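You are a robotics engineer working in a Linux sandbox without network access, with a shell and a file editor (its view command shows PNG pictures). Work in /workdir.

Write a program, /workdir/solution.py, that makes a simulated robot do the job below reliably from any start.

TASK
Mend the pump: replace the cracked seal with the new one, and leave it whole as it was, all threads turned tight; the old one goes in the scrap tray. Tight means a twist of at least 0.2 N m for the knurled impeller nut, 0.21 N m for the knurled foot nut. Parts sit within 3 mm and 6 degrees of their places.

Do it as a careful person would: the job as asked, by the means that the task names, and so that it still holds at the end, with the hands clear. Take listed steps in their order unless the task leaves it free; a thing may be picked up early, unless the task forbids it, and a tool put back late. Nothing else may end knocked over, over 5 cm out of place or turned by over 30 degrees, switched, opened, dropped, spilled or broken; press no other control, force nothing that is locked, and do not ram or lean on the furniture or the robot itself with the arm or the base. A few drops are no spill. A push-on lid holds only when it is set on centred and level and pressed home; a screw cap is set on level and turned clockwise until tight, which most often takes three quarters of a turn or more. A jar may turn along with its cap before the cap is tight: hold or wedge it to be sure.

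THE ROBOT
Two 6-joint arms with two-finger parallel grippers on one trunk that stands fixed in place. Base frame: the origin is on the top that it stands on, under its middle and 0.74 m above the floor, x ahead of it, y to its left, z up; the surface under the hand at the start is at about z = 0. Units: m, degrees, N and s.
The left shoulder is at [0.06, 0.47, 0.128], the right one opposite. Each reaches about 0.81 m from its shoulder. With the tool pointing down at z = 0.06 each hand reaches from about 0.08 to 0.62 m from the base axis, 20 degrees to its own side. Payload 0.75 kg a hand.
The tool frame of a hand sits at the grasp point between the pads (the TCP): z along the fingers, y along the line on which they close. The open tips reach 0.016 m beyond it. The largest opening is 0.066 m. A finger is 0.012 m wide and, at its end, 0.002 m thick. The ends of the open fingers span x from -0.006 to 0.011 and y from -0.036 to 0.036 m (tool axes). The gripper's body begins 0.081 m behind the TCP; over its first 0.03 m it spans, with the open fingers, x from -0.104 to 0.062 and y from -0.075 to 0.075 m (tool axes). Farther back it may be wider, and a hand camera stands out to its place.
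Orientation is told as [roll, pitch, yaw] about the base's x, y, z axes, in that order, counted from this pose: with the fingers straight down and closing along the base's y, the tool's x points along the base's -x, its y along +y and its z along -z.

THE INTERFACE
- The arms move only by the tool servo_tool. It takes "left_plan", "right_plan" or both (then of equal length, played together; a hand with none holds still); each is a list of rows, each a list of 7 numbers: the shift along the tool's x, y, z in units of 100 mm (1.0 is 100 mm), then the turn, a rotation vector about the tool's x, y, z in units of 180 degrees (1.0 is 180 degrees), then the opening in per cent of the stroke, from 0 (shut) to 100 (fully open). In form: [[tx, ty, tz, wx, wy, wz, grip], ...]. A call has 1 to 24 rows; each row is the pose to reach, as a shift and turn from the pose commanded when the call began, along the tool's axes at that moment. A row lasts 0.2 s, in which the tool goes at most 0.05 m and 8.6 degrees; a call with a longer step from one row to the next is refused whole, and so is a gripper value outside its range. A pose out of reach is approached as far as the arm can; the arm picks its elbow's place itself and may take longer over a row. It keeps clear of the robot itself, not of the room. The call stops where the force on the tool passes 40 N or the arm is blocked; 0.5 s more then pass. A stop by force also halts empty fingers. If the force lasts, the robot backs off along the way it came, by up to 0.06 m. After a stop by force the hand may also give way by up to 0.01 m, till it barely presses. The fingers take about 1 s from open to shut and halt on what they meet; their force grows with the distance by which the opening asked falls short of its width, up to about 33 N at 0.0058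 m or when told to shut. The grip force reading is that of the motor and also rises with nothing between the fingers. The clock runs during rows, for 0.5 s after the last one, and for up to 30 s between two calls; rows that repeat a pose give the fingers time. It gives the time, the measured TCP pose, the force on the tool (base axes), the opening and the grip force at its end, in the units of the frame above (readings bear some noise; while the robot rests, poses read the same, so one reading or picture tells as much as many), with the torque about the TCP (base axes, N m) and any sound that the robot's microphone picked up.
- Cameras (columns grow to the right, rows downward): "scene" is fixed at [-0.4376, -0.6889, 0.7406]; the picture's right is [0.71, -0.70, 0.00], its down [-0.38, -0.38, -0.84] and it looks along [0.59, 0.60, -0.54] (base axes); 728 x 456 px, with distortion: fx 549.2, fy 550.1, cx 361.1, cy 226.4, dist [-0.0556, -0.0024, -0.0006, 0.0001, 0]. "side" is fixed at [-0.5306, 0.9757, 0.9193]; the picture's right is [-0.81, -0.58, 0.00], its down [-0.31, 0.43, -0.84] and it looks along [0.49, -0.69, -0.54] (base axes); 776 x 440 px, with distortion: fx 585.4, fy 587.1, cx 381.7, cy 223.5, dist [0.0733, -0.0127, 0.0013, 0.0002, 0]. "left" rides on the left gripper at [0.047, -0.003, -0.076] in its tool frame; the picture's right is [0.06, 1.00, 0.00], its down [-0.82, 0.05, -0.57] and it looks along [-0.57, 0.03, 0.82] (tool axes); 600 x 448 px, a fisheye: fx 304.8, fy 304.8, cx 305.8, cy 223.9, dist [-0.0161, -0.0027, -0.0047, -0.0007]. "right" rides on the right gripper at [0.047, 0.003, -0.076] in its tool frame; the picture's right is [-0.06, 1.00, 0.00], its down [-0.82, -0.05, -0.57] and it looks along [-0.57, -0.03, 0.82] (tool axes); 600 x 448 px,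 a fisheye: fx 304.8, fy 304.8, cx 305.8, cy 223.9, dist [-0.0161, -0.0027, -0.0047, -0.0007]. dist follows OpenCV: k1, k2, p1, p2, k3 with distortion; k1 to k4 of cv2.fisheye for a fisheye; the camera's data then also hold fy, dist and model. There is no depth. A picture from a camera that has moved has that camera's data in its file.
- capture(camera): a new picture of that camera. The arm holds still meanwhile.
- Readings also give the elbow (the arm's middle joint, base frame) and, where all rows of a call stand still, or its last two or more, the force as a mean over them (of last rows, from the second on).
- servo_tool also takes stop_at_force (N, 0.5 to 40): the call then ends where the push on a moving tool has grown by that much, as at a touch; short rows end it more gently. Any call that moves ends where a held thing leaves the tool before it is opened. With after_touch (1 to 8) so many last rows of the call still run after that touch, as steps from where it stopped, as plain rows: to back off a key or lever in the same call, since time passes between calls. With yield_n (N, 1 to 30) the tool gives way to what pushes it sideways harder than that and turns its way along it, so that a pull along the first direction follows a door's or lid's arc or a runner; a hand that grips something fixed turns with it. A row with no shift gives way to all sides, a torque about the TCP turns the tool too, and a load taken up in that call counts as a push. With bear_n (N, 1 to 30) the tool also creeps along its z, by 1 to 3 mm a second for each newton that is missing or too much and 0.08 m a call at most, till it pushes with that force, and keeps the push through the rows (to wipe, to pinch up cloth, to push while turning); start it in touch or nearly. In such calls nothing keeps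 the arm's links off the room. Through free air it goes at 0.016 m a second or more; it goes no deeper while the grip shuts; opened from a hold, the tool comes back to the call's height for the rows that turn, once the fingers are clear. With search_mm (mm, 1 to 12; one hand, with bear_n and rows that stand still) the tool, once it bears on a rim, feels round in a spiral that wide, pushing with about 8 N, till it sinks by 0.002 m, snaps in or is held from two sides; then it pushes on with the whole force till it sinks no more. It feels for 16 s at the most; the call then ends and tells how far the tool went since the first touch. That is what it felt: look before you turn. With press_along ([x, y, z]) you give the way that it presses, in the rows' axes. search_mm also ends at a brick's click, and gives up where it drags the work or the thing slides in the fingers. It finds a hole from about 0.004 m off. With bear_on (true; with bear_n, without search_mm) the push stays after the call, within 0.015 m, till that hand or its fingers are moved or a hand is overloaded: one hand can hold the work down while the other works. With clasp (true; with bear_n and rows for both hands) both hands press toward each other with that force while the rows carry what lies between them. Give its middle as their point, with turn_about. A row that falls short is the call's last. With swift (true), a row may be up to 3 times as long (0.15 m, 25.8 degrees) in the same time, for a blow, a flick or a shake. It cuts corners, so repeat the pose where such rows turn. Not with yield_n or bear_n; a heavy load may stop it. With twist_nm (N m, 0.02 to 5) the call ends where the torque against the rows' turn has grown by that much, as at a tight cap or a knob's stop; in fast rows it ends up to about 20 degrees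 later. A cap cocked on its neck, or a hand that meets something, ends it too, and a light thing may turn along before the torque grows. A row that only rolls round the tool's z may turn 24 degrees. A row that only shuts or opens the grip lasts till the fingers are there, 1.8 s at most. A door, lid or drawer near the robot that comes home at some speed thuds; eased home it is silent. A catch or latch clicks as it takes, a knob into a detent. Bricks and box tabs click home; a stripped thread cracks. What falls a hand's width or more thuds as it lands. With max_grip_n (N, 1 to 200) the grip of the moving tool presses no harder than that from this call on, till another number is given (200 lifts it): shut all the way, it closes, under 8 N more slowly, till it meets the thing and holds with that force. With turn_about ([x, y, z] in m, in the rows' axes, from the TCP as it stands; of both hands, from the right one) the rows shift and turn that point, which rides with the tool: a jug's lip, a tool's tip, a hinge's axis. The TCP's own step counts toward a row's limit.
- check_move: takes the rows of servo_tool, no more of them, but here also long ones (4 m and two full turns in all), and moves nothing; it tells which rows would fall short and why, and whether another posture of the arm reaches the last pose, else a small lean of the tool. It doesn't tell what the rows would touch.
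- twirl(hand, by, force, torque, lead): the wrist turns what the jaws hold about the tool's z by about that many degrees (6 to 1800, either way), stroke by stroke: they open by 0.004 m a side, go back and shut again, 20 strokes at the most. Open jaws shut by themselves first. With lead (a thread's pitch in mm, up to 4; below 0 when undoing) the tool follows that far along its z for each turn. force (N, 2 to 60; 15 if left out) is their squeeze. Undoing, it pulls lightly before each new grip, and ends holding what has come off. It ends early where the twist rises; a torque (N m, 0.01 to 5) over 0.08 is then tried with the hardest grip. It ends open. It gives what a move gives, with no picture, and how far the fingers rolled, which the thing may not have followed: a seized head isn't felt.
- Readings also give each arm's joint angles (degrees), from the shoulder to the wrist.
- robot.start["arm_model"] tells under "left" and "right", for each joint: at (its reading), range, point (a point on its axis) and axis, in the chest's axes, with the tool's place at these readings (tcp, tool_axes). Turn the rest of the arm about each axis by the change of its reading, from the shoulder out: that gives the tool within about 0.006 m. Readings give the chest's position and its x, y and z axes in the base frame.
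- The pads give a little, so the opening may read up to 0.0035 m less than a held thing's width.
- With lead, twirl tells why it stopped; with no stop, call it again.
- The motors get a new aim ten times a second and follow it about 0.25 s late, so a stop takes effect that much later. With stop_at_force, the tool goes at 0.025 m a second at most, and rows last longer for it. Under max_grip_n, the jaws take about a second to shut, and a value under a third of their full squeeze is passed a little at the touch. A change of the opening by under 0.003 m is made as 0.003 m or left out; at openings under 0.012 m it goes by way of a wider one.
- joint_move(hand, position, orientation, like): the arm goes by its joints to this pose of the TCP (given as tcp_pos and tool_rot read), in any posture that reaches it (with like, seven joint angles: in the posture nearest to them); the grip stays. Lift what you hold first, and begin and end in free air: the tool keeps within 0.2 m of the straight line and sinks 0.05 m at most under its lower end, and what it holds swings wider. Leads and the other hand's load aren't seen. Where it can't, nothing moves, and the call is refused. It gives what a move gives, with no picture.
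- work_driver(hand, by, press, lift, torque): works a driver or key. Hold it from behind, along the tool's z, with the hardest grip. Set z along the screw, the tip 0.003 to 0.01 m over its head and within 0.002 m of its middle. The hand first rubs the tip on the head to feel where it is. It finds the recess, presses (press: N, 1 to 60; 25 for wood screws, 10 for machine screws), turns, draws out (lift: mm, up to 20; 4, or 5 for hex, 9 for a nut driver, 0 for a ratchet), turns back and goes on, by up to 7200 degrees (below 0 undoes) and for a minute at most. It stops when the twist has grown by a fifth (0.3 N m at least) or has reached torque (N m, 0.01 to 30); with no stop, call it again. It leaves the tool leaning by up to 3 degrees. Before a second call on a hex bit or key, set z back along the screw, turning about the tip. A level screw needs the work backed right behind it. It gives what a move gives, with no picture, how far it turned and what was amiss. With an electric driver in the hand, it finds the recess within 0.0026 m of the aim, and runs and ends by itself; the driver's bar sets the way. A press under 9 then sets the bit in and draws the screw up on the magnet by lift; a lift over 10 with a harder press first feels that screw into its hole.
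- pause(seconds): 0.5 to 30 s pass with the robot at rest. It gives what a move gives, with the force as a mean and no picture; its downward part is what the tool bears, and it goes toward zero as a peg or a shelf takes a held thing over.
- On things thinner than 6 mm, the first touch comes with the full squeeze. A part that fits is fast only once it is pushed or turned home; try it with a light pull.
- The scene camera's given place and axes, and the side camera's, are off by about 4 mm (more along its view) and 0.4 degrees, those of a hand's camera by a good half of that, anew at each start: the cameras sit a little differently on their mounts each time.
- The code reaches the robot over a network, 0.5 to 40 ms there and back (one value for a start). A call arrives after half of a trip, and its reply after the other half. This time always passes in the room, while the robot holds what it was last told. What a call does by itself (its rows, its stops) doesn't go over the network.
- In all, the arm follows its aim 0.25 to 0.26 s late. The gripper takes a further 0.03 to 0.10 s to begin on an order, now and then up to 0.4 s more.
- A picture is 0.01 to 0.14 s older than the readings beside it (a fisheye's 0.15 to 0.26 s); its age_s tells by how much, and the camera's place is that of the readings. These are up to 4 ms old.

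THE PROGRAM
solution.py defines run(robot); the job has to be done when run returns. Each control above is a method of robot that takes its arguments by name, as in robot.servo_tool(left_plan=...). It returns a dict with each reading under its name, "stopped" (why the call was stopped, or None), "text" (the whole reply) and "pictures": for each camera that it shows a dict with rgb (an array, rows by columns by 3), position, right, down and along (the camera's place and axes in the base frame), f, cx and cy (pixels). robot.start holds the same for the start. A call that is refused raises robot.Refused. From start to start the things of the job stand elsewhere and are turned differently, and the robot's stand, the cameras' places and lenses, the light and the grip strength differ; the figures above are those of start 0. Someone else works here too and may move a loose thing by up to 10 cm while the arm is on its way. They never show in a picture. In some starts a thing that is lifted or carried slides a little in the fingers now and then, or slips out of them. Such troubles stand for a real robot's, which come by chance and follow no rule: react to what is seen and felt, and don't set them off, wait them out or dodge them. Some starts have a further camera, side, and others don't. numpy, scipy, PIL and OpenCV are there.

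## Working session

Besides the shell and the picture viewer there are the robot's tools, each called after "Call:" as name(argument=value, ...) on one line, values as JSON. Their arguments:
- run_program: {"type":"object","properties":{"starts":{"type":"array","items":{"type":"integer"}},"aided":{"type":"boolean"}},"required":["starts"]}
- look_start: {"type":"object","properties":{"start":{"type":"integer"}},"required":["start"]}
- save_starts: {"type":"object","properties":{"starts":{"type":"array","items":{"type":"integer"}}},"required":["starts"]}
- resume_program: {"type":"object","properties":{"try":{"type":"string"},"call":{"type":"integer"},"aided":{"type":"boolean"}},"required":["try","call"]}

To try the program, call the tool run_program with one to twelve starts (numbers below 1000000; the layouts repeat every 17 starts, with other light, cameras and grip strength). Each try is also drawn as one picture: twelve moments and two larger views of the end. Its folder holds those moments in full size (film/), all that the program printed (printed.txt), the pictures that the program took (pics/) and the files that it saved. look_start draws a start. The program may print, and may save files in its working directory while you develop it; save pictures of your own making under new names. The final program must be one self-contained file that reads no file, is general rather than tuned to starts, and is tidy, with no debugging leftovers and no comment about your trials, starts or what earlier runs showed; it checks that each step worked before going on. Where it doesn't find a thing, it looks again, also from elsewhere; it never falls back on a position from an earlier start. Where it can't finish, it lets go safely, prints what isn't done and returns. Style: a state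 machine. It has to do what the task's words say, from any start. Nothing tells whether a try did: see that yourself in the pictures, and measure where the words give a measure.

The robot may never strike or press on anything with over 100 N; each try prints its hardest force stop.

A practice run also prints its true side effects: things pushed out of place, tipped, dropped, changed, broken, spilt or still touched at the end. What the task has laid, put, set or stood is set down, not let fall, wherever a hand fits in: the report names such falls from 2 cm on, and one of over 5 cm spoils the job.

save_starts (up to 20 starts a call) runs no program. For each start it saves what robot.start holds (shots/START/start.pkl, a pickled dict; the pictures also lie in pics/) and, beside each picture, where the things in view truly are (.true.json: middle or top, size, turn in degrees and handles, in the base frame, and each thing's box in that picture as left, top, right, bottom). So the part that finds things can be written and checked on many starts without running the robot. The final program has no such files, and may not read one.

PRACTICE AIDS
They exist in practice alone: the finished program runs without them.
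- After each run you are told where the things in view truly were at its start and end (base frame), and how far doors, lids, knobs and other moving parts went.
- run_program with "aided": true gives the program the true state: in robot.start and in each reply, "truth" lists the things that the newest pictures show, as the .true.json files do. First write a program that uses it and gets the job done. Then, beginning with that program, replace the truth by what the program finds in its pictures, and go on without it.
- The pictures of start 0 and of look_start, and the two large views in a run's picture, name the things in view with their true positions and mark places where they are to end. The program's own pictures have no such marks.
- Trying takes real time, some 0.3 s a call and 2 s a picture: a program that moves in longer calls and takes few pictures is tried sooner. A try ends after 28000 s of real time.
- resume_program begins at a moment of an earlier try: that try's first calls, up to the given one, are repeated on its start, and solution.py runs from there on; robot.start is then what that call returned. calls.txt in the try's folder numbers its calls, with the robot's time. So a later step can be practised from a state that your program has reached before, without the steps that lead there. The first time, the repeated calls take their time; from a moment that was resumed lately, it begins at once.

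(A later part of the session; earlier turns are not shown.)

View /workdir/v/a.png

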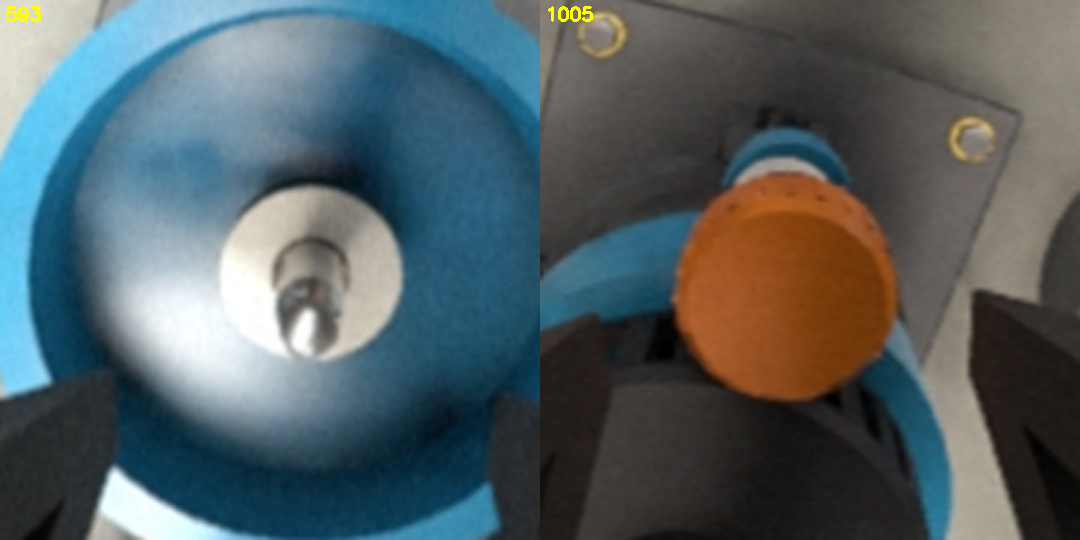

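```bash
cd /workdir && cat src/30_arm.py
```

```text
# ---------------------------------------------------------------- the arms

STROKE = 0.066
JOINTS = [0, 1, 3, 4, 5, 6]
FRICTION_BAND = np.array([0.17, 0.55, 0.48, 0.22, 0.22, 0.2]) * DEG
FREE_FORCE = 6.5  # the most that the joints' friction shows as a force when the tool sinks freely
LINK, REACH, WRIST = 0.303, 0.594, (0, 0, -0.2)
FINGER_BALLS = np.array([(1, 2, 14.5, 3), (6, 2, 14.5, 3), (-1, 3, 7, 4), (6, 3, 7, 4), (-4, 5, -2, 6), (6, 5, -2, 6),
                         (-6, 9, -15, 9), (6, 9, -15, 9), (-10, 14, -32, 13), (10, 14, -32, 13),
                         (-14, 18, -52, 16), (14, 18, -52, 16)]) * MM
PALM_BALLS = np.array([*[(x, y, -85, 20) for x in (-19, 15) for y in (-60, -30, 0, 30, 60)], (47, 0, -82, 19),
                       (-91, 0, -115, 29), (-55, 0, -115, 29), *[(0, 0, z, 38) for z in (-120, -160, -200)]]) * MM


def finger_edges(opening):
    """The straight edges of both fingers' outlines, in the tool frame."""
    near, far, back, inner = (8.43, 0.48, 17.49), (-1.52, 0.07, 16.51), (14.57, 15.82, -15), (-22.04, 5.76, -40)
    return Shape(pitch=1.8, lines=[[(x, side * (y + opening / MM / 2), z) for x, y, z in edge]
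                                   for edge in ((near, far), (near, back), (far, inner)) for side in (1, -1)])


FINGER_BLOCKS = ([(9.5, -1, 19), (-2.5, -1, 18), (16, 17, -15), (-22, 5, -40), (-32, 7, -66), (-30, 30, -66)],
                 [(15, 10, -15), (17, 24, -22), (22, 30, -38), (20, 45, -60), (-10, 60, -76), (-30, 8, -66)])


class Arm:
    """One arm: its true pose, learnt from what its camera sees, and moves that allow for its joints' friction.

    The unknowns are six joint offsets, the camera's seat on the hand and the stand's place in the room.
    """

    def __init__(self, robot, side):
        self.robot, self.side = robot, side
        model, chest = robot.start["arm_model"][side], np.array(robot.start["chest position"])
        self.zero = np.array(model["at"])[JOINTS] * DEG
        self.limits = np.array(model["range"])[JOINTS] * DEG
        self.limits[3], self.limits[4, 0] = (-90 * DEG, 90 * DEG), 12 * DEG  # the wrist must not flip over
        self.pivots = np.array(model["point"])[JOINTS] + chest
        self.axes = np.array(model["axis"])[JOINTS]
        self.axes /= np.linalg.norm(self.axes, axis=1, keepdims=True)
        self.shoulder = self.pivots[1]
        self.home = pose(Rotation.from_matrix(np.transpose(model["tool_axes"])).as_matrix(), model["tcp"] + chest)
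        self.errors = np.zeros(16)
        self.doubt = np.diag(np.r_[np.array([1, 1, 1, 3, 3, 3]) * DEG, [1.5 * MM] * 3, [0.25 * DEG] * 3,
                                   15 * MM, 15 * MM, 1.5 * MM, 5 * DEG] ** 2)
        self._note(robot.start)
        self.seat = inverse(self.forward(self.angles)[0]) @ View(robot.start["pictures"][side]).pose
        self.aim, self.lag, self.heading = self.angles.copy(), np.zeros(6), np.zeros(6)
        self.learnt_at = self.angles.copy()
        self.grip, self.roll_sign = 100.0, np.sign(self.axes[5] @ self.home[:3, 2])

    def forward(self, angles):
        """Tool pose, joint axes and pivots at these joint angles."""
        frame, axes, pivots = np.eye(4), [], []
        for axis, pivot, angle in zip(self.axes, self.pivots, angles - self.zero):
            axes.append(frame[:3, :3] @ axis)
            pivots.append(carry(frame, pivot))
            turn = rotation(axis * angle)
            frame = frame @ pose(turn, pivot - turn @ pivot)
        return frame @ self.home, np.array(axes), np.array(pivots)

    def solve(self, goal, angles):
        """Joint angles that reach the goal, or None."""
        for _ in range(40):
            tool, axes, pivots = self.forward(angles)
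            miss = difference(goal, tool)
            if np.abs(miss).max() < 1e-6:
                return angles
            rate = np.c_[np.cross(axes, tool[:3, 3] - pivots), axes].T
            step = np.linalg.solve(rate.T @ rate + 1e-7 * np.eye(6), rate.T @ miss)
            angles = angles + step * min(1.0, 0.4 / np.abs(step).max())
        return None

    def _note(self, reply):
        def read(name):
            return np.array(reply[f"{self.side}_{name}"], float)

        self.stopped, self.force, self.torque = reply.get("stopped"), read("contact_force"), read("torque")
        self.opening = float(read("grip_width"))
        turn = Rotation.from_euler("xyz", read("tool_rot"), degrees=True).as_matrix() @ DOWN
        coarse = read("joint angles")[JOINTS] * DEG
        fine = self.solve(pose(turn, read("tcp_pos")), coarse)
        self.angles = coarse if fine is None else fine

    def _stand(self, errors):
        return upright(errors[12:15], errors[15])

    def _tool(self, errors):
        return self._stand(errors) @ self.forward(self.angles + errors[:6])[0]

    def _camera(self, errors):
        return self._tool(errors) @ self.seat @ from_twist(errors[6:12])

    @property
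    def tool(self):
        return self._tool(self.errors)

    def _posture(self, goal):
        goal = inverse(self._stand(self.errors)) @ goal
        away = goal[:2, 3] - self.pivots[0, :2]
        waist = np.arctan2(away[1], away[0]) * self.axes[0, 2]
        seed = np.array([waist, 0, 90 * DEG, 0, 90 * DEG, 0])
        seed[5] = wrap(yaw_of(self.forward(seed)[0]) - yaw_of(goal)) * -np.sign(self.axes[5, 2])
        angles = self.solve(goal, seed)
        return None if angles is None else wrap(angles) - self.errors[:6]

    def angles_for(self, goal, spare=3 * DEG):
        """Joint readings at which the tool is truly at the goal, or None if it is out of reach."""
        angles = self._posture(goal)
        if angles is None or np.any((angles < self.limits[:, 0] + spare) | (angles > self.limits[:, 1] - spare)):
            return None
        return angles

    @property
    def rolled(self):
        """The wrist's roll, counted the way that tightens a nut."""
        return self.angles[5] * self.roll_sign

    def bearing(self, place):
        return np.arctan2(*(place[:2] - self.shoulder[:2])[::-1])

    def span(self, place):
        return apart(place[..., :2], self.shoulder[:2])

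    def reaches(self, tools):
        """Whether the arm is long enough for these tool poses, and they are not too near its own foot."""
        wrist = tools[..., :3, 3] + tools[..., :3, :3] @ WRIST
        return (apart(wrist, self.shoulder) < REACH) & (self.span(wrist) > 0.15)

    def nearest(self, tool):
        """The tool pose, drawn in if the arm is too short for it and leant if a joint would pass its end."""
        wrist = carry(tool, WRIST) - self.shoulder
        limit = np.sqrt(max((REACH - MM) ** 2 - wrist[2] ** 2, 0.01))
        tool = shift(*wrist[:2] * min(limit / np.linalg.norm(wrist[:2]) - 1, 0)) @ tool
        angles = self._posture(tool)
        if angles is None:
            return tool
        angles = np.clip(angles, self.limits[:, 0] + 4 * DEG, self.limits[:, 1] - 4 * DEG)
        return self._stand(self.errors) @ self.forward(angles + self.errors[:6])[0]

    def balls(self, tools, opening):
        """Balls that fill the fingers, the palm and the links at each of these tool poses."""
        finger = FINGER_BALLS + (0, opening / 2, 0, 0)
        hand = np.vstack([finger, finger * (1, -1, 1, 1), PALM_BALLS])
        centres = hand[:, :3] @ tools[:, :3, :3].transpose(0, 2, 1) + tools[:, None, :3, 3]
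        wrist = centres[:, -1]
        length = np.linalg.norm(wrist - self.shoulder, axis=1, keepdims=True)
        along = (wrist - self.shoulder) / length
        upward = (0, 0, 1) - along * along[:, 2:]
        upward *= np.sqrt(np.maximum(LINK ** 2 - length ** 2 / 4, 0)) / np.linalg.norm(upward, axis=1, keepdims=True)
        elbow = (wrist + self.shoulder) / 2 + upward
        links = [elbow + part * (end - elbow) for end, parts in ((wrist, (0, 0.2, 0.4, 0.6, 0.8)),
                                                                 (self.shoulder, (0.2, 0.4))) for part in parts]
        radii = np.r_[hand[:, 3], np.full(len(links), 0.042)]
        return np.dstack([np.hstack([centres, np.stack(links, 1)]), np.tile(radii, (len(tools), 1))])

    def turns(self, first, last, count):
        """The tool's orientations on the way between two sets of joint angles."""
        return np.array([self.forward(first + part * (last - first))[0][:3, :3] for part in np.linspace(0, 1, count)])

    # -- moving

    def _send(self, rows, aim, **options):
        reply = self.robot.servo_tool(**{f"{self.side}_plan": [[*map(float, row)] for row in rows]}, **options)
        self._note(reply)
        self.aim = aim
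        if self.stopped:
            self.aim, self.lag, self.heading = self.angles.copy(), np.zeros(6), np.zeros(6)
            if "twist_nm" not in options or "torque" not in self.stopped:
                raise Bump(self.stopped)
        elif "out of reach" in reply["text"]:
            self.aim, self.heading = self.angles + self.lag, np.zeros(6)
            raise Trouble(f"the {self.side} arm falls short of its goal")

    def _play(self, angles, rest=0, then=(), **options):
        """Take the aim to these joint angles along a straight line; then pass through some grips there."""
        first, last = self.forward(self.aim)[0], self.forward(angles)[0]
        turns = self.turns(self.aim, angles, 9)
        turn = 8 * max(np.linalg.norm(rotation_vector(a.T @ b)) for a, b in zip(turns, turns[1:]))
        count = int(max(apart(last[:3, 3], first[:3, 3]) / 0.04, turn / (7.5 * DEG))) + 1
        path = [*map(pose, self.turns(self.aim, angles, count + 1), np.linspace(first[:3, 3], last[:3, 3], count + 1))]
        steps = [(step, self.grip) for step in path[1:] + [last] * rest] + [(last, grip) for grip in then]
        self.grip = steps[-1][1]
        for begin in range(0, len(steps), 24):
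            chunk = steps[begin:begin + 24]
            self._send([[*to_twist(inverse(first) @ step) / np.repeat([0.1, np.pi], 3), grip] for step, grip in chunk],
                       angles, **options)
            first = chunk[-1][0]

    def _drive(self, target, free=True, **options):
        """Move to these joint angles, each joint aimed past its own by its lag and its friction band."""
        before, need = self.angles, target - self.angles
        way = np.sign(need) * (np.abs(need) > 0.04 * DEG)
        slack = FRICTION_BAND * np.where((way == self.heading) | (np.abs(need) > DEG), 1, 0.6)
        self._play(np.where(way == 0, self.aim, target + self.lag + way * slack), **options)
        went = np.sign(self.angles - before) * (np.abs(self.angles - before) > 0.12 * DEG)
        if free and self.force[2] < 2 * FREE_FORCE:
            self.lag = self.lag + 0.7 * way * np.clip(way * (target - self.angles), 0, FRICTION_BAND)
        else:
            went *= (went == way) * (abs(self.force[2]) < FREE_FORCE)
        self.heading = np.where(went == 0, self.heading, went)
        self.lag = np.where(went == 0, self.lag, self.aim - self.angles - went * FRICTION_BAND)

    def move(self, goal, **options):
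        target = self.angles_for(goal)
        if target is None:
            raise Trouble(f"the {self.side} arm does not reach {np.round(goal[:3, 3], 3)}")
        self._drive(target, **options)

    def settle(self, goal, across=0.6 * MM, along=1.5 * MM, turn=0.8 * DEG, tries=5):
        """Move until the tool is within these bounds of the goal; the light wrist joints do the last bit."""
        for attempt in range(tries):
            miss, patience = difference(goal, self.tool), 1 if attempt < 2 else 1.7
            near = abs(miss[2]) < patience * along and np.linalg.norm(miss[3:]) < patience * turn
            if near and np.hypot(*miss[:2]) < across:
                return
            if near and np.hypot(*miss[:2]) < 3 * MM:
                tool, axes, pivots = self.forward(self.angles)
                rate = np.c_[np.cross(axes, tool[:3, 3] - pivots), axes].T[[0, 1, 5], 3:]
                self._drive(self.angles + np.r_[0, 0, 0, np.linalg.solve(rate, miss[[0, 1, 5]])], rest=1)
            else:
                self.move(goal, rest=1)

    def push(self, goal):
        """Move toward a goal that something may keep the tool from; how far above it the tool stays."""
        self.move(goal, free=False, rest=1)
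        return self.tool[2, 3] - goal[2, 3]

    def lower(self, goal, step=2.2 * MM):
        """Sink in small steps to the goal, or till the tool bears on something; whether it does."""
        for height in np.arange(self.tool[2, 3] - goal[2, 3] - step, -step / 2, -step):
            before = self.tool[2, 3]
            short = self.push(shift(z=height) @ goal)
            held_up = before - self.tool[2, 3] < step / 2
            needed = np.interp(short, np.array([3, 5, 9]) * MM, (1.45, 1.15, 0)) if held_up else 2.5
            if self.force[2] > needed * FREE_FORCE:
                return True
        return False

    def roll(self, angle, lead=0.0, **options):
        """Roll about the fingers' axis, following a thread of this lead."""
        sink = lead * angle / (2 * np.pi)
        count = int(abs(angle) / (23 * DEG)) + 1
        rows = [[0, 0, 10 * sink * part, 0, 0, angle * part / np.pi, self.grip]
                for part in np.arange(1, count + 1) / count]
        rolled = self.aim + np.r_[np.zeros(5), angle * self.roll_sign]
        aim = self.solve(self.forward(rolled)[0] @ shift(z=sink), rolled)
        self._send(rows, rolled if aim is None else aim, **options)

    def set_opening(self, opening):
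        """Stop pushing on anything, then open or shut the fingers."""
        self.heading, grips = np.zeros(6), [np.clip(100 * opening / STROKE, 0, 100)] * 2
        try:
            self._play(self.angles + self.lag, then=grips)
        except Trouble:
            self._play(self.aim, then=grips)

    def wait(self, seconds=0.5):
        self._note(self.robot.pause(seconds=seconds))

    # -- seeing

    def look(self):
        """A picture from the hand at rest, with the camera's true pose and the fingers masked."""
        self.wait()
        view = View(self.robot.capture(camera=self.side)["pictures"][self.side])
        fine = self.solve(view.pose @ inverse(self.seat), self.angles)
        self.angles = self.angles if fine is None else fine
        view.pose, view.hand, view.opening = self._camera(self.errors), self.tool, self.opening
        for block in FINGER_BLOCKS:
            corners = np.array(block) * MM + (0, self.opening / 2, 0)
            points = np.vstack([corners + part * (np.roll(corners, skip, 0) - corners)
                                for part in (0, 0.25, 0.5, 0.75) for skip in (1, 2, 3)])
            for side in (1, -1):
                hull = cv2.convexHull(np.int32(view.project(carry(self.tool, points * (1, side, 1)))))
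                cv2.fillPoly(view.clear, [hull], 0)
        view.clear = cv2.erode(view.clear, np.ones((5, 5), np.uint8))
        return view

    def _learn(self, view, relative, noise, things, least, **options):
        """Kalman update from things whose pose in the camera is the function relative of the unknowns."""
        now = relative(self.errors)
        _, rate = slope(lambda step: to_twist(inverse(now) @ relative(self.errors + step)), len(self.errors))
        expected = rate @ self.doubt @ rate.T + noise
        fit = view.fit(things, view.pose @ now, expected, **options)
        if fit.support < least or fit.count < 25:
            return False
        gain = self.doubt @ rate.T @ np.linalg.inv(expected)
        self.errors = self.errors + gain @ fit.twist
        self.doubt = self.doubt - gain @ (expected - np.linalg.inv(np.linalg.inv(expected) + fit.information)) @ gain.T
        view.pose, view.hand = self._camera(self.errors), self.tool
        return True

    def learn_seat(self):
        """Find how the camera sits on the hand from the outline of the fingers."""
        view = self.look()
        view.clear[:] = 1
        guesses = [np.array([0, 0, depth * MM, 0, 0, 0]) for depth in (-3, 0, 3)]
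        return self._learn(view, lambda errors: inverse(self.seat @ from_twist(errors[6:12])), spread(0.1, 0.05),
                           [(finger_edges(self.opening), self.tool)], 0.7, guesses=guesses, search=16)

    def learn_place(self, view, things, others=(), wide=False):
        """Correct the arm's pose from things that stand fixed; a wide search is for one that is still far off."""
        travel = min(np.linalg.norm((self.angles - self.learnt_at)[:5]) / (30 * DEG), 1.0)
        self.doubt[:6, :6] += np.eye(6) * travel * (0.12 * DEG) ** 2
        self.learnt_at = self.angles.copy()
        frame = things[0][1] @ shift(z=0.12)
        steps = np.arange(-2, 3) if wide else [0]
        guesses = [np.array([0.011 * x, 0.011 * y, 0, 0, 0, 3 * DEG * turn]) for x, y, turn in product(steps, repeat=3)]
        return self._learn(view, lambda errors: inverse(self._camera(errors)) @ frame, spread(0.15, 0.08),
                           things, 0.6, others=others, guesses=guesses, search=22 if wide else 8)

    def shed_stand(self):
        """Take the stand's place out of this arm's errors; the motion that the room has to make instead."""
        motion = inverse(self._stand(self.errors))
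        self.errors[12:16] = 0
        return motion
```

```bash
cd /workdir && cat src/10_geometry.py src/15_parts.py
```

```text
"""Replace the cracked seal of a drainage pump, with two arms.

The pump is stripped from the top down, each part being stood on the bench; the cracked seal goes into the scrap
tray, and the pump is built up again round the new one. Things are found by fitting outline models to the hand
cameras' pictures, and the same fits correct the arms' readings. Job is the state machine, Bench knows where
everything is and plans round it, and Arm moves one arm.
"""
from collections import Counter
from contextlib import suppress
from dataclasses import dataclass, field, replace
from enum import Enum, auto
from functools import cached_property
from itertools import product
from operator import itemgetter

import cv2
import numpy as np
from scipy.spatial.distance import cdist
from scipy.spatial.transform import Rotation

MM = 0.001
DEG = np.pi / 180
DOWN = np.diag([-1.0, 1.0, -1.0])
by_score = itemgetter(0)


# ---------------------------------------------------------------- poses

def rotation(vector):
    return cv2.Rodrigues(np.array(vector, float))[0]


def rotation_vector(matrix):
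    return Rotation.from_matrix(matrix).as_rotvec()


def pose(turn=np.eye(3), place=(0, 0, 0)):
    result = np.eye(4)
    result[:3, :3], result[:3, 3] = turn, place
    return result


def shift(x=0.0, y=0.0, z=0.0):
    return pose(place=(x, y, z))


def upright(place, yaw=0.0):
    return pose(rotation((0, 0, yaw)), place)


def pointing_down(place, yaw, pitch=0.0):
    """Tool pose with the fingers down, leaning by pitch about the line on which they close."""
    return pose(rotation((0, 0, yaw)) @ rotation((0, pitch, 0)) @ DOWN, place)


def inverse(frame):
    return pose(frame[:3, :3].T, -frame[:3, :3].T @ frame[:3, 3])


def carry(frame, points):
    return np.asarray(points, float) @ frame[:3, :3].T + frame[:3, 3]


def from_twist(twist):
    return pose(rotation(twist[3:]), twist[:3])


def to_twist(frame):
    return np.r_[frame[:3, 3], rotation_vector(frame[:3, :3])]


def difference(goal, now):
    """Shift and turn, in world axes, that take one pose to another."""
    return np.r_[goal[:3, 3] - now[:3, 3], rotation_vector(goal[:3, :3] @ now[:3, :3].T)]


def apart(point, other):
    return np.linalg.norm(point - other, axis=-1)


def yaw_of(frame):
    """Heading of a frame's y axis, which is level in upright things and in a leaning tool alike."""
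    return np.arctan2(-frame[0, 1], frame[1, 1])


def tilt_of(frame):
    """How far a frame's z axis is from pointing up."""
    return np.arccos(np.clip(frame[2, 2], -1, 1))


def pitch_of(tool):
    """How far a tool leans about the line on which its fingers close."""
    fingers = rotation((0, 0, -yaw_of(tool))) @ tool[:3, 2]
    return np.arctan2(-fingers[0], -fingers[2])


def wrap(angle, period=2 * np.pi):
    return (angle + period / 2) % period - period / 2


def spread(millimetres, degrees):
    """Covariance of a twist from its standard deviations."""
    return np.diag(np.r_[np.ones(3) * millimetres * MM, np.ones(3) * degrees * DEG] ** 2 + 1e-14)


def slope(function, size, step=1e-5):
    """Value and Jacobian of a function at zero."""
    value = function(np.zeros(size))
    return value, np.stack([(function(axis * step) - value) / step for axis in np.eye(size)], -1)


# ---------------------------------------------------------------- models

class Shape:
    """Model of a thing in millimetres: solids that hide what is behind them, and edges that show.

    tubes: (x, y, z0, z1, radius, bore); boxes: (x0, x1, y0, y1, z0, z1); rings: (x, y, z, radius);
    lines: (from, to); flanks: (x, y, z0, z1, radius), the outline of a round side.
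    """

    def __init__(self, tubes=(), boxes=(), rings=(), lines=(), flanks=(), pitch=3.0):
        self.tubes = np.reshape(tubes, (-1, 6)) * MM
        self.boxes = np.reshape(boxes, (-1, 6)) * MM
        self.flanks = np.reshape(flanks, (-1, 5)) * MM
        points, tangents = [np.zeros((0, 3))], [np.zeros((0, 3))]
        for x, y, z, radius in rings:
            count = int(round(26 * np.sqrt(radius) / pitch))
            angle = (np.arange(count) + 0.5) * 2 * np.pi / count
            points.append(np.c_[x + radius * np.cos(angle), y + radius * np.sin(angle), np.full(count, z)])
            tangents.append(np.c_[-np.sin(angle), np.cos(angle), np.zeros(count)])
        for first, last in lines:
            span = np.subtract(last, first)
            count = max(2, int(round(5 * np.sqrt(np.linalg.norm(span)) / pitch)))
            points.append(first + np.outer((np.arange(count) + 0.5) / count, span))
            tangents.append(np.tile(span / np.linalg.norm(span), (count, 1)))
        self.points, self.tangents = np.vstack(points) * MM, np.vstack(tangents)

    def edges(self, eye):
        points, tangents = [self.points], [self.tangents]
        for x, y, z0, z1, radius in self.flanks:
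            away = eye[:2] - (x, y)
            half = np.arccos(min(radius / np.linalg.norm(away), 1.0))
            for angle in np.arctan2(away[1], away[0]) + np.array([-half, half]):
                points.append([(x + radius * np.cos(angle), y + radius * np.sin(angle), z)
                               for z in np.linspace(z0, z1, 6)[1:-1]])
                tangents.append([(0, 0, 1)] * 4)
        return np.vstack(points), np.vstack(tangents)

    def hides(self, eye, points, skin=0.4 * MM):
        hidden = np.zeros(len(points), bool)
        span = np.vstack([points, eye])
        if np.any(span.max(0) < self.bounds[0]) or np.any(span.min(0) > self.bounds[1]):
            return hidden
        sight = np.where(np.abs(points - eye) < 1e-9, 1e-9, points - eye)
        for x, y, z0, z1, radius, bore in self.tubes:
            ends = (np.array([[z0 + skin], [z1 - skin]]) - eye[2]) / sight[:, 2]
            enter, leave = np.maximum(ends.min(0), 0), np.minimum(ends.max(0), 1)
            away = eye[:2] - (x, y)
            nearest = np.clip(-(sight[:, :2] @ away) / (sight[:, :2] ** 2).sum(1), enter, leave)
            off = np.linalg.norm(away + sight[:, :2] * np.stack([nearest, enter, leave])[..., None], axis=2)
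            hidden |= (leave > enter) & (off[0] < radius - skin) & (off.max(0) > (bore and bore + skin))
        for box in self.boxes:
            low, high = (box[::2] + skin - eye) / sight, (box[1::2] - skin - eye) / sight
            hidden |= np.minimum(np.maximum(low, high).min(1), 1) > np.maximum(np.minimum(low, high).max(1), 0)
        return hidden

    def distance(self, points):
        """How far each point is from the solids; below zero inside them."""
        x, y, z0, z1, radius, bore = self.tubes.T
        off, height = np.hypot(points[:, :1] - x, points[:, 1:2] - y), points[:, 2:]
        tubes = np.stack([np.maximum(off - radius, np.where(bore > 0, bore - off, -1)),
                          np.maximum(z0 - height, height - z1), np.full(off.shape, -1.0)], -1)
        boxes = np.maximum(self.boxes[:, ::2] - points[:, None], points[:, None] - self.boxes[:, 1::2])
        beyond = np.concatenate([tubes, boxes], 1)
        return (np.linalg.norm(np.maximum(beyond, 0), axis=2) + np.minimum(beyond.max(2), 0)).min(1)

    @cached_property
    def bounds(self):
        """Lowest and highest corner of the box round the solids."""
        x, y, z0, z1, radius, _ = self.tubes.T
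        corners = np.vstack([np.c_[x - radius, y - radius, z0], np.c_[x + radius, y + radius, z1],
                             self.boxes[:, ::2], self.boxes[:, 1::2]])
        return corners.min(0, initial=np.inf), corners.max(0, initial=-np.inf)

    @cached_property
    def cloud(self):
        """Points on the round solids' rims and end faces, close enough that no pin passes between them."""
        points = []
        for x, y, z0, z1, radius, _ in self.tubes:
            for ring in np.arange(radius, 0, -0.014):
                angles = np.linspace(0, 2 * np.pi, int(450 * ring) + 6, endpoint=False)
                points += [(x + ring * np.cos(angle), y + ring * np.sin(angle), z)
                           for angle in angles for z in ((z0, z1) if ring == radius else (z0,))]
        return np.array(points)


def room(balls, solids, enough=0.04):
    """Free space round each (x, y, z, radius) ball among (shape, pose) solids, counted up to enough."""
    free = np.full(len(balls), enough)
    for shape, place in solids:
        local = carry(inverse(place), balls[:, :3])
        low, high = shape.bounds
        near = np.maximum(low - local, local - high).max(1) - balls[:, 3] < enough
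        if near.any():
            free[near] = np.minimum(free[near], shape.distance(local[near]) - balls[near, 3])
    return free


def as_balls(points, radius=0.0):
    return np.c_[points, np.full(len(points), radius)]


def arc(x, y, z, radius, first, last, pieces):
    angles = np.linspace(first, last, pieces + 1) * DEG
    corners = np.c_[x + radius * np.cos(angles), y + radius * np.sin(angles), np.full(pieces + 1, z)]
    return list(zip(corners, corners[1:]))


def rectangle(x, y, z):
    corners = [(x, y, z), (-x, y, z), (-x, -y, z), (x, -y, z)]
    return list(zip(corners, corners[1:] + corners[:1]))


def ears(z, half_width, root, neck, back):
    """Outline of the two ears that go round the studs."""
    sides = [((x * half_width, y * root, z), (x * half_width, y * neck, z)) for x in (1, -1) for y in (1, -1)]
    return sides + arc(0, STUD, z, 11.2, -back, 180 + back, 7) + arc(0, -STUD, z, 11.2, 180 - back, 360 + back, 7)


STUD = 66  # from the pump's axis to each stud
STUDS = (STUD, -STUD)
BODY = Shape(
    boxes=[(-70.5, 70.5, -85.5, 85.5, 0, 5.5), (50, 78, -13, 13, 95, 121), (-11, 11, -64, 64, 6, 55),
           (-11, 11, 46, 77, 112, 124), (-11, 11, -77, -46, 112, 124)],
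    tubes=[(0, 0, 91.5, 124, 52, 44), (0, 0, 91, 96, 52, 0), (0, 0, 50, 91.5, 47.5, 0), (0, 0, 5, 50, 51, 0),
           (0, 0, 96, 145, 4.8, 0), *[(0, y, 124, 158, 3.6, 0) for y in STUDS]],
    lines=rectangle(70.5, 85.5, 0) + rectangle(70.5, 85.5, 5.5),
    rings=[(0, 0, 91.5, 52), *[(x, y, 7.5, 7) for x in (57.5, -57.5) for y in (72.5, -72.5)],
           *[(0, y, 158, 3.5) for y in STUDS]],
    flanks=[(0, 0, 92, 124, 52), (0, 0, 135, 145, 4), *[(0, y, 130, 158, 3.5) for y in STUDS]])
VOLUTE = Shape(rings=[(0, 0, 123.9, 52), (0, 0, 123.9, 43.9), (0, 0, 96, 43.8)], lines=ears(123.9, 11, 53, STUD, 0),
               pitch=2.5)
LEAD = Shape(boxes=[(88, 121, -101, -60, 0, 24), (99, 109, -62, -28, 0, 14), (50, 92, -16, -3, 0, 26),
                    (86, 105, -32, -6, 0, 18)])
SEAL = Shape(tubes=[(0, 0, 0, 14, 15, 5.5)], rings=[(0, 0, z, radius) for z in (0, 13.8) for radius in (5.5, 15)],
             flanks=[(0, 0, 0, 14, 14.8)], pitch=2)
IMPELLER = Shape(tubes=[(0, 0, 0, 3.3, 38.2, 5.4), (0, 0, 0, 24, 11.3, 5.4)],
                 rings=[(0, 0, 3.2, 38.2), (0, 0, 24, 11.3), (0, 0, 24, 5.4)], flanks=[(0, 0, 12, 24, 11.3)], pitch=2)
IMPELLER_NUT = Shape(tubes=[(0, 0, 0, 13, 13.1, 0), (0, 0, 0, 14, 12.1, 0)],
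                     rings=[(0, 0, 14, 12.1), (0, 0, 13, 13.1), (0, 0, 0, 13.1), (0, 0, 0, 4.8)],
                     flanks=[(0, 0, 0, 13, 13.1)], pitch=2)
PLATE = Shape(
    tubes=[(0, 0, 0, 6.1, 52, 16.8), (0, 0, 0, 20.2, 22.6, 16.8), *[(0, y, 0, 6.1, 11.2, 4.5) for y in STUDS]],
    boxes=[(-10.8, 10.8, 50, 61, 0, 6.1), (-10.8, 10.8, -61, -50, 0, 6.1)],
    rings=[(0, 0, 20.2, 22.6), (0, 0, 20.2, 16.8), *[(0, y, 6.1, 4.5) for y in STUDS]],
    lines=arc(0, 0, 6.1, 52.1, -75, 75, 16) + arc(0, 0, 6.1, 52.1, 105, 255, 16) + ears(6.1, 10.8, 53, STUD, 0))
SPACER = Shape(tubes=[(0, 0, 0, 14, 9.1, 5.2)], rings=[(0, 0, z, radius) for z in (0, 14.1) for radius in (5.2, 9.1)],
               flanks=[(0, 0, 0, 14, 9.1)], pitch=2)
STRAINER = Shape(
    tubes=[(0, 0, 0, 24, 46, 0), (0, 0, 24, 40.6, 14.7, 0), *[(0, y, 14, 18.3, 11.2, 4.6) for y in STUDS]],
    boxes=[(-9, 9, 44, 61, 14, 18.3), (-9, 9, -61, -44, 14, 18.3)],
    rings=[(0, 0, 24, 46), (0, 0, 40.6, 14.7), (0, 0, 0, 45.9), *[(0, y, 18.3, 4.6) for y in STUDS]],
    lines=ears(18.3, 9.1, 48, 58, 30), flanks=[(0, 0, 25, 39, 14.7)])
FOOT_NUT = Shape(tubes=[(0, 0, 14, 26, 14, 0), (0, 0, 14, 27.3, 12.7, 0), (0, 0, 0, 14, 8.8, 0)],
                 rings=[(0, 0, 27.3, 12.7), (0, 0, 26, 14.05), (0, 0, 14, 14.05), (0, 0, 0, 8.8), (0, 0, 0, 4)],
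                 flanks=[(0, 0, 0, 14, 8.8), (0, 0, 14, 26, 14)], pitch=2)
TRAY = Shape(boxes=[(-96, 96, -69, 69, 0, 8), (-96, 96, -69, -58, 0, 44), (-96, 96, 58, 69, 0, 44),
                    (-96, -85.4, -69, 69, 0, 44), (85.4, 96, -69, 69, 0, 44)],
             lines=rectangle(85.4, 58, 44) + rectangle(85.4, 58, 8) + rectangle(96, 68.8, 44), pitch=2)
LEAFLET_FOOT = Shape(boxes=[(-212, 212, -97, 97, 0, 4)])
LEAFLET_BOARD = Shape(boxes=[(-212, 212, 0, 304, -30, 0)], lines=[(np.add(a, (0, 152, 0)), np.add(b, (0, 152, 0)))
                                                                  for a, b in rectangle(211.5, 151.5, 0)], pitch=1.5)
LEAFLET_LEAN = pose(rotation((60.3 * DEG, 0, 0)), (0, -0.095, 0.002))
LEAFLET_PRINT = (".+..................",  # how much ink each patch of the sheet has
                 "....................",
                 ".+#+....+...........",
                 ".###..++++.+#+..+++.",
                 "..++.+++++.+++.++++.",
                 "..+.................",
                 "..#+...+...+#...++..",
                 ".+#+..+++..++...++..",
                 "....+...............",
                 "....##.......++#....",
                 "...+##+......###....",
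                 "....+#.......###....")
ROBOT = [(Shape(tubes=[(0, 0, 0, 58, 52, 0), (0, 0, 0, 112, 44, 0)]), np.eye(4)),
         (Shape(tubes=[(0, 0, 0, 600, 24, 0)]), pose(rotation((0, -18 * DEG, 0)), (0.014, 0, 0.05))),
         *[(Shape(tubes=[(0, 0, 0, 25, 112, 0), (0, 0, 0, 210, 85, 0)], boxes=[(-220, 0, -55, 55, 0, 70)]),
            shift(0.06, y)) for y in (0.47, -0.47)]]

# Patches of colour by which things are first found: (x, y, z, look, weight).
PUMP_MARKS = [*[(0, y, 170, "orange", 3) for y in STUDS], (70, 0, 110, "cyan", 1),
              *[(x, y, 110, "cyan", 0.7) for (x, y, _), _ in arc(0, 0, 0, 48, 22, 382, 8)],
              *[(x, y, 154, "dark", 0.5) for x in (24, -24) for y in (24, -24)], (104, -80, 15, "dark", 1.5)]
TRAY_MARKS = [*[(x, y, 25, "red", 1) for x in (-80, -40, 0, 40, 80) for y in (-55, 0, 55)],
              *[(x, y, 25, "red", -0.7) for x in (-70, 0, 70) for y in (-88, 88)],
              *[(x, y, 25, "red", -0.7) for x in (-113, 113) for y in (-45, 0, 45)]]
LEAFLET_MARKS = [(*carry(LEAFLET_LEAN, ((column - 9.5) * 0.021, (11.5 - row) * 0.0252, 0)) / MM, "ink",
                  {".": -0.4, "+": 0.8, "#": 1.8}[ink])
                 for row, line in enumerate(LEAFLET_PRINT) for column, ink in enumerate(line)]


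class Trouble(Exception):
    """A step did not go as it should."""


class Bump(Exception):
    """An arm has met something."""


class Spot(Enum):
    PUMP = auto()
    BENCH = auto()
    HAND = auto()
    UNKNOWN = auto()


@dataclass
class Hunt:
    """The search for a lost part: where it may lie, the chance of each place, and where it has seemed to be."""
    perches: np.ndarray
    chance: np.ndarray
    glimpses: list = field(default_factory=list)


@dataclass(eq=False)
class Part:
    """A loose part of the pump; its pose is that of the middle of its foot."""
    name: str
    shape: Shape
    seat: np.ndarray        # its pose on the pump
    entry: float            # how far above the seat it meets its pin
    width: float            # the opening when it is held
    pinch: float            # the height at which it is held
    eared: bool = False     # whether it goes over both studs
    tight: float = 0.0      # the twist that its thread needs
    plain: float = 0.6      # the share of its edges that shows when it is there
    rests: tuple = (0,)     # the tilts, in degrees, at which it can lie
    topple: float = 40      # the tilt, in degrees, from which it surely drops back on its foot
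    hues: tuple = (None,)   # the colours that it shows; None is grey
    spot: Spot = Spot.PUMP
    pose: np.ndarray = None
    home: bool = True       # seated, and tight if it has a thread
    handled: bool = False   # till then it stands on its foot
    cramped: bool = False   # whether it lies where a hand barely gets at it
    hand_yaw: float = None  # the heading, on the part, of the hand that last held it
    hunt: Hunt = None       # the search for it, since it was lost
    tried: list = field(default_factory=list)  # arms and tool poses that failed to take it or to set it down

    @property
    def height(self):
        return self.shape.bounds[1][2]

    @property
    def radius(self):
        return self.shape.bounds[1][:2].max()

    @property
    def small(self):
        return self.radius < 0.03

    @property
    def opening(self):
        """How wide the fingers open for it."""
        return self.width + (0.007 if self.cramped else 0.014)

    @property
    def solid(self):
        return self.shape, self.pose

    def middle(self, place):
        return carry(place, (0, 0, self.height / 2))

    def core(self, place):
        return 0.25 * self.middle(place) + 0.75 * carry(place, self.shape.cloud)

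    def floor(self, place):
        return carry(place, self.shape.cloud)[:, 2].min()

    def lying(self, point, turn):
        """The pose, turned like this, with the part's middle over the point and its lowest edge level with it."""
        place = pose(turn[:3, :3])
        return shift(*point - np.r_[self.middle(place)[:2], self.floor(place)]) @ place

    def at_rest(self, place):
        """The pose to which the part drops from this one."""
        tilt, axis = tilt_of(place), np.cross((0, 0, 1), place[:3, 2]) + (0, 1e-9, 0)
        rest = min(np.array(self.rests) * DEG, key=lambda rest: abs(rest - tilt))
        turn = rotation(axis / np.linalg.norm(axis) * (rest - tilt)) @ place[:3, :3]
        return self.lying(np.r_[self.middle(place)[:2], self.floor(place)], turn)

    def flipped(self, place):
        return place @ pose(DOWN, (0, 0, self.height))


def stack():
    """The pump's parts in the order in which they go on."""
    return [Part("new seal", SEAL, shift(z=0.096), 0.050, 0.0289, 0.009, rests=(0, 90, 180)),
            Part("impeller", IMPELLER, shift(z=0.110), 0.036, 0.0235, 0.021, hues=(44,)),
            Part("impeller nut", IMPELLER_NUT, shift(z=0.134), 0.012, 0.0245, 0.008, tight=0.2, plain=0.35,
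                 rests=(0, 90, 180), topple=35),
            Part("suction plate", PLATE, shift(z=0.124), 0.034, 0.0451, 0.014, eared=True, hues=(197,)),
            *[Part("spacer", SPACER, shift(0, y * MM, 0.130), 0.028, 0.0166, 0.0085, rests=(0, 90), topple=28)
              for y in STUDS],
            Part("strainer", STRAINER, shift(z=0.130), 0.014, 0.0307, 0.0335, eared=True),
            *[Part("foot nut", FOOT_NUT, shift(0, y * MM, 0.148), 0.010, 0.026, 0.017, tight=0.21,
                   rests=(0, 70, 90, 180), topple=14, hues=(24,)) for y in STUDS]]
```

```bash
cd /workdir && cat src/20_vision.py
```

```text
# ---------------------------------------------------------------- seeing

BORDER = 120  # the farthest, in pixels, that an outline is slid over a picture


@dataclass
class Fit:
    """Where a model lies in a picture: the motion that puts it there, and how well the edges bear it out."""
    motion: np.ndarray
    twist: np.ndarray
    information: np.ndarray
    count: int
    support: float
    weakest: float  # the support of the edges that run the way which has the least

    @property
    def quality(self):
        return min(self.support, self.weakest + 0.2)


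class View:
    """A picture with its lens, its camera's pose and a mask of the pixels that show the room."""

    def __init__(self, picture):
        self.rgb = picture["rgb"]
        self.focal = np.array([picture["f"], picture.get("fy", picture["f"])])
        self.centre = np.array([picture["cx"], picture["cy"]])
        self.dist = np.array(picture.get("dist", [0] * 5), float)
        self.fisheye = picture.get("model") == "fisheye"
        left, _, right = np.linalg.svd(np.c_[picture["right"], picture["down"], picture["along"]])
        self.pose = pose(left @ right, picture["position"])
        self.smooth = cv2.GaussianBlur(self.rgb.astype(np.float32), (0, 0), 0.7)
        self.clear = np.ones(self.rgb.shape[:2], np.uint8)
        self.hand, self.opening = None, 0.0
        if self.fisheye:
            rows, columns = np.indices(self.clear.shape)
            self.clear[np.hypot(columns - self.centre[0], rows - self.centre[1]) > self.focal[0]] = 0
        wide = cv2.GaussianBlur(self.smooth, (0, 0), 1.1)
        gx, gy = cv2.Sobel(wide, cv2.CV_32F, 1, 0) / 8, cv2.Sobel(wide, cv2.CV_32F, 0, 1) / 8
        xx, xy, yy = (gx * gx).sum(2), (gx * gy).sum(2), (gy * gy).sum(2)
        grain = np.stack([xx - yy, 2 * xy]) / (xx + yy + 20)
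        self.grain, self.busy = np.pad(grain, ((0, 0), (BORDER, BORDER), (BORDER, BORDER))), np.hypot(*grain)

    @property
    def eye(self):
        return self.pose[:3, 3]

    def _lens(self, rays):
        k = self.dist
        if self.fisheye:
            off = np.hypot(rays[..., 0], rays[..., 1]) + 1e-12
            angle = np.arctan2(off, rays[..., 2])
            a2 = np.minimum(angle ** 2, 1.7)
            return rays[..., :2] * (angle * (1 + a2 * (k[0] + a2 * (k[1] + a2 * (k[2] + a2 * k[3])))) / off)[..., None]
        depth = np.maximum(rays[..., 2], 1e-3)
        x, y = rays[..., 0] / depth, rays[..., 1] / depth
        r2 = np.minimum(x * x + y * y, 1.5)
        gain = 1 + r2 * (k[0] + r2 * (k[1] + r2 * k[4]))
        return np.stack([x * gain + 2 * k[2] * x * y + k[3] * (r2 + 2 * x * x),
                         y * gain + 2 * k[3] * x * y + k[2] * (r2 + 2 * y * y)], -1)

    def project(self, points):
        return self._lens(carry(inverse(self.pose), points)) * self.focal + self.centre

    def rays(self, pixels):
        wanted = (np.asarray(pixels, float) - self.centre) / self.focal
        guess = wanted
        for _ in range(8):
            angle = np.linalg.norm(guess, axis=-1, keepdims=True) + 1e-12
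            rays = np.concatenate([guess * np.sin(angle) / angle, np.cos(angle)] if self.fisheye
                                  else [guess, np.ones_like(angle)], -1)
            guess = guess + wanted - self._lens(rays)
        return rays / np.linalg.norm(rays, axis=-1, keepdims=True) @ self.pose[:3, :3].T

    def on_level(self, pixels, height):
        rays = self.rays(pixels)
        return self.eye + rays * ((height - self.eye[2]) / np.minimum(rays[..., 2], -1e-3))[..., None]

    def sample(self, image, pixels, border=cv2.BORDER_CONSTANT):
        if not len(pixels):
            return np.zeros((*pixels.shape[:-1], *image.shape[2:]))
        grid = np.float32(pixels if pixels.ndim == 3 else pixels[None])
        values = cv2.remap(image, grid[..., 0], grid[..., 1], cv2.INTER_LINEAR, borderMode=border)
        return values if pixels.ndim == 3 else values[0]

    def shows(self, points, solids=()):
        """Which points are in the picture and not behind a finger or one of the (shape, pose) solids."""
        flat = np.reshape(points, (-1, 3))
        column, row = np.round(self.project(flat)).astype(int).T
        height, width = self.clear.shape
        shown = (column > 2) & (column < width - 3) & (row > 2) & (row < height - 3)
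        between = np.zeros(len(flat), bool)
        if self.hand is not None:
            between = np.abs(carry(inverse(self.hand), flat)[:, 1]) < self.opening / 2 + 1.2 * MM
        shown[shown] = (self.clear[row[shown], column[shown]] > 0) | between[shown]
        for shape, place in solids:
            back = inverse(place)
            shown[shown] = ~shape.hides(carry(back, self.eye), carry(back, flat[shown]))
        return shown.reshape(np.shape(points)[:-1])

    def colour_at(self, points):
        return np.median(self.sample(self.smooth, self.project(points), cv2.BORDER_REPLICATE), 0)

    def likeness(self, look):
        """How much each pixel has one of the looks by which things are first found."""
        hue, saturation, value = cv2.split(cv2.cvtColor(self.smooth / 255, cv2.COLOR_RGB2HSV))
        grey = self.smooth.mean(2) / 255
        if look == "ink":
            paper = cv2.morphologyEx(grey, cv2.MORPH_CLOSE, np.ones((61 if self.fisheye else 25,) * 2))
            ink = np.clip(1 - grey / (paper + 1e-3), 0, 0.5)
            strength = 2 * (ink - 0.12) * (paper > np.median(grey[self.clear > 0]))
        elif look == "dark":
            strength = np.clip(2.5 - 3 * value / np.median(value[self.clear > 0]), 0, 1)
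        else:
            middle, width = {"orange": (24, 12), "cyan": (197, 14), "red": (0, 12)}[look]
            strength = (np.abs(wrap(hue - middle, 360)) < width) * np.clip(4 * saturation - 1.4, 0, 1) * (value > 0.12)
        return cv2.GaussianBlur(np.float32(strength * self.clear), (0, 0), 2.0 if self.fisheye else 1.0)

    def outline(self, things, others=()):
        """The edge points of (shape, pose) things that show, with their pixels and normals."""
        points, ahead = [], []
        for shape, place in things:
            local, tangents = shape.edges(carry(inverse(place), self.eye))
            points.append(carry(place, local))
            ahead.append(carry(place, local + 0.1 * MM * tangents))
        points, ahead = np.vstack(points), np.vstack(ahead)
        shown = self.shows(points, [*things, *others])
        pixels = self.project(points[shown])
        along = self.project(ahead[shown]) - pixels
        along /= np.linalg.norm(along, axis=1, keepdims=True) + 1e-12
        return points[shown], pixels, np.c_[along[:, 1], -along[:, 0]]

    def edges_near(self, pixels, normals, reach):
        """Offset along each normal to the likeliest edge within reach, and its weight."""
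        steps = np.arange(-reach - 1, reach + 1.01, 0.5)
        across = pixels[:, None] + normals[:, None] * steps[:, None]
        along = np.c_[-normals[:, 1], normals[:, 0]][:, None]
        colour = sum(self.sample(self.smooth, across + side * along, cv2.BORDER_REPLICATE) for side in (-1.2, 0, 1.2))
        change = np.linalg.norm(colour[:, 2:] - colour[:, :-2], axis=2) / 3
        before, here, after, steps = change[:, :-2], change[:, 1:-1], change[:, 2:], steps[2:-2]
        peak = (here >= before) & (here > after) & (here > 3)
        score = peak * np.sqrt(np.minimum(here, 40)) * np.exp(-0.7 * (steps / reach) ** 2)
        best = np.arange(len(score)), score.argmax(1)
        fraction = (before - after)[best] / np.minimum((before - 2 * here + after)[best], -1e-6)
        return steps[best[1]] + 0.25 * fraction * peak[best], peak[best] * np.minimum(here[best] / 15, 1)

    def _slide(self, pixels, normals, reach):
        """The best score of an outline against the picture's edges, shifted by up to reach pixels; and that shift."""
        reach = min(reach, BORDER)
        score = np.zeros((2 * reach + 1,) * 2, np.float32)
        bearings = np.float32(np.c_[normals[:, 0] ** 2 - normals[:, 1] ** 2, 2 * normals.prod(1)])
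        for (column, row), (a, b) in zip(np.round(pixels).astype(int) + BORDER - reach, bearings):
            window = self.grain[:, row:row + 2 * reach + 1, column:column + 2 * reach + 1]
            score += window[0] * a + window[1] * b
        return score.max(), np.array(np.unravel_index(score.argmax(), score.shape))[::-1] - reach

    def agreement(self, thing, others, reach):
        """How well a (shape, pose) thing lines up with the edges when slid by up to reach; and that level shift."""
        points, pixels, normals = self.outline([thing], others)
        if len(points) < 20:
            return 0.0, np.eye(4)
        middle = points.mean(0)
        search = int(reach * self.focal[0] / apart(middle, self.eye)) + 1
        score, slid = self._slide(pixels, normals, search)
        return score / (len(points) + 20), shift(*self.on_level(self.project(middle) + slid, middle[2]) - middle)

    def fit(self, things, frame, doubt, others=(), guesses=(np.zeros(6),), search=0):
        """Move the things rigidly, by a twist of frame with covariance doubt, onto the picture's edges.

        It begins from the best of the guessed twists, each slid over the picture by up to search pixels.
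        """
        back, prior = inverse(frame), np.linalg.inv(doubt)

        def motion(twist):
            return frame @ from_twist(twist) @ back

        def outline(twist):
            points, pixels, normals = self.outline([(shape, motion(twist) @ at) for shape, at in things], others)
            return carry(inverse(motion(twist)), points), pixels, normals

        best, twist = -np.inf, np.zeros(6)
        for guess in guesses:
            points, pixels, normals = outline(guess)
            if len(points) < 8:
                continue
            score, slid = self._slide(pixels, normals, search)
            if score > best:
                best = score
                _, rate = slope(lambda step: self.project(carry(motion(guess + step), points)).mean(0), 6)
                twist = guess + doubt @ rate.T @ np.linalg.solve(rate @ doubt @ rate.T + 0.01 * np.eye(2), slid)
        for reach in (7, 5, 3.5, 2.5, 2, 2):
            points, pixels, normals = outline(twist)
            if len(points) < 8:
                return Fit(np.eye(4), np.zeros(6), np.zeros((6, 6)), 0, 0.0, 0.0)
            offsets, strength = self.edges_near(pixels, normals, reach)
            found = pixels + normals * offsets[:, None]
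            miss, rate = slope(lambda step: ((self.project(carry(motion(twist + step), points)) - found)
                                             * normals).sum(1), 6)
            step = np.zeros(6)
            for _ in range(4):
                weight = strength / (1 + ((miss + rate @ step) / (0.35 * reach)) ** 2) ** 2
                information = rate.T @ (rate * weight[:, None])
                step = -np.linalg.solve(information + prior, rate.T @ (weight * miss) + prior @ twist)
            twist = twist + step
        borne = normals[(np.abs(miss + rate @ step) < 1) & (strength > 0)]
        by_way = np.linalg.eigvals(np.linalg.pinv(normals.T @ normals) @ borne.T @ borne).real
        return Fit(motion(twist), twist, information, len(points), len(borne) / len(points), by_way.min())


CELL = 0.005
PLAN = np.stack(np.meshgrid(np.arange(-0.2, 0.9, CELL), np.arange(-0.75, 0.75, CELL), indexing="ij"), -1)


def at_height(cells, height):
    return np.concatenate([cells, np.full((*cells.shape[:-1], 1), height)], -1)


def match(views, marks, allowed):
    """The upright pose, among the allowed cells of the plan, at which the views best show the marks; and its score.

    A score of 1 is all that one view can give.
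    """
    looks = {look: [view.likeness(look) for view in views] for look in {mark[3] for mark in marks}}
    margin, maps = 50, {}
    for z, look in {mark[2:4] for mark in marks}:
        seen = sum(view.sample(image, view.project(at_height(PLAN, z * MM))) for view, image in zip(views, looks[look]))
        maps[z, look] = np.pad(seen, margin)
    best, found = -np.inf, None
    for yaw in np.arange(0, 360, 4) * DEG:
        steps = np.round(carry(upright((0, 0, 0), yaw), [mark[:3] for mark in marks])[:, :2] * MM / CELL).astype(int)
        score = np.zeros(PLAN.shape[:2], np.float32)
        for (i, j), (_, _, z, look, weight) in zip(steps + margin, marks):
            score += weight * maps[z, look][i:i + score.shape[0], j:j + score.shape[1]]
        score[~allowed] = -np.inf
        if score.max() > best:
            best, found = score.max(), upright((*PLAN[np.unravel_index(score.argmax(), score.shape)], 0), yaw)
    return found, best / sum(max(mark[4], 0) for mark in marks)
```

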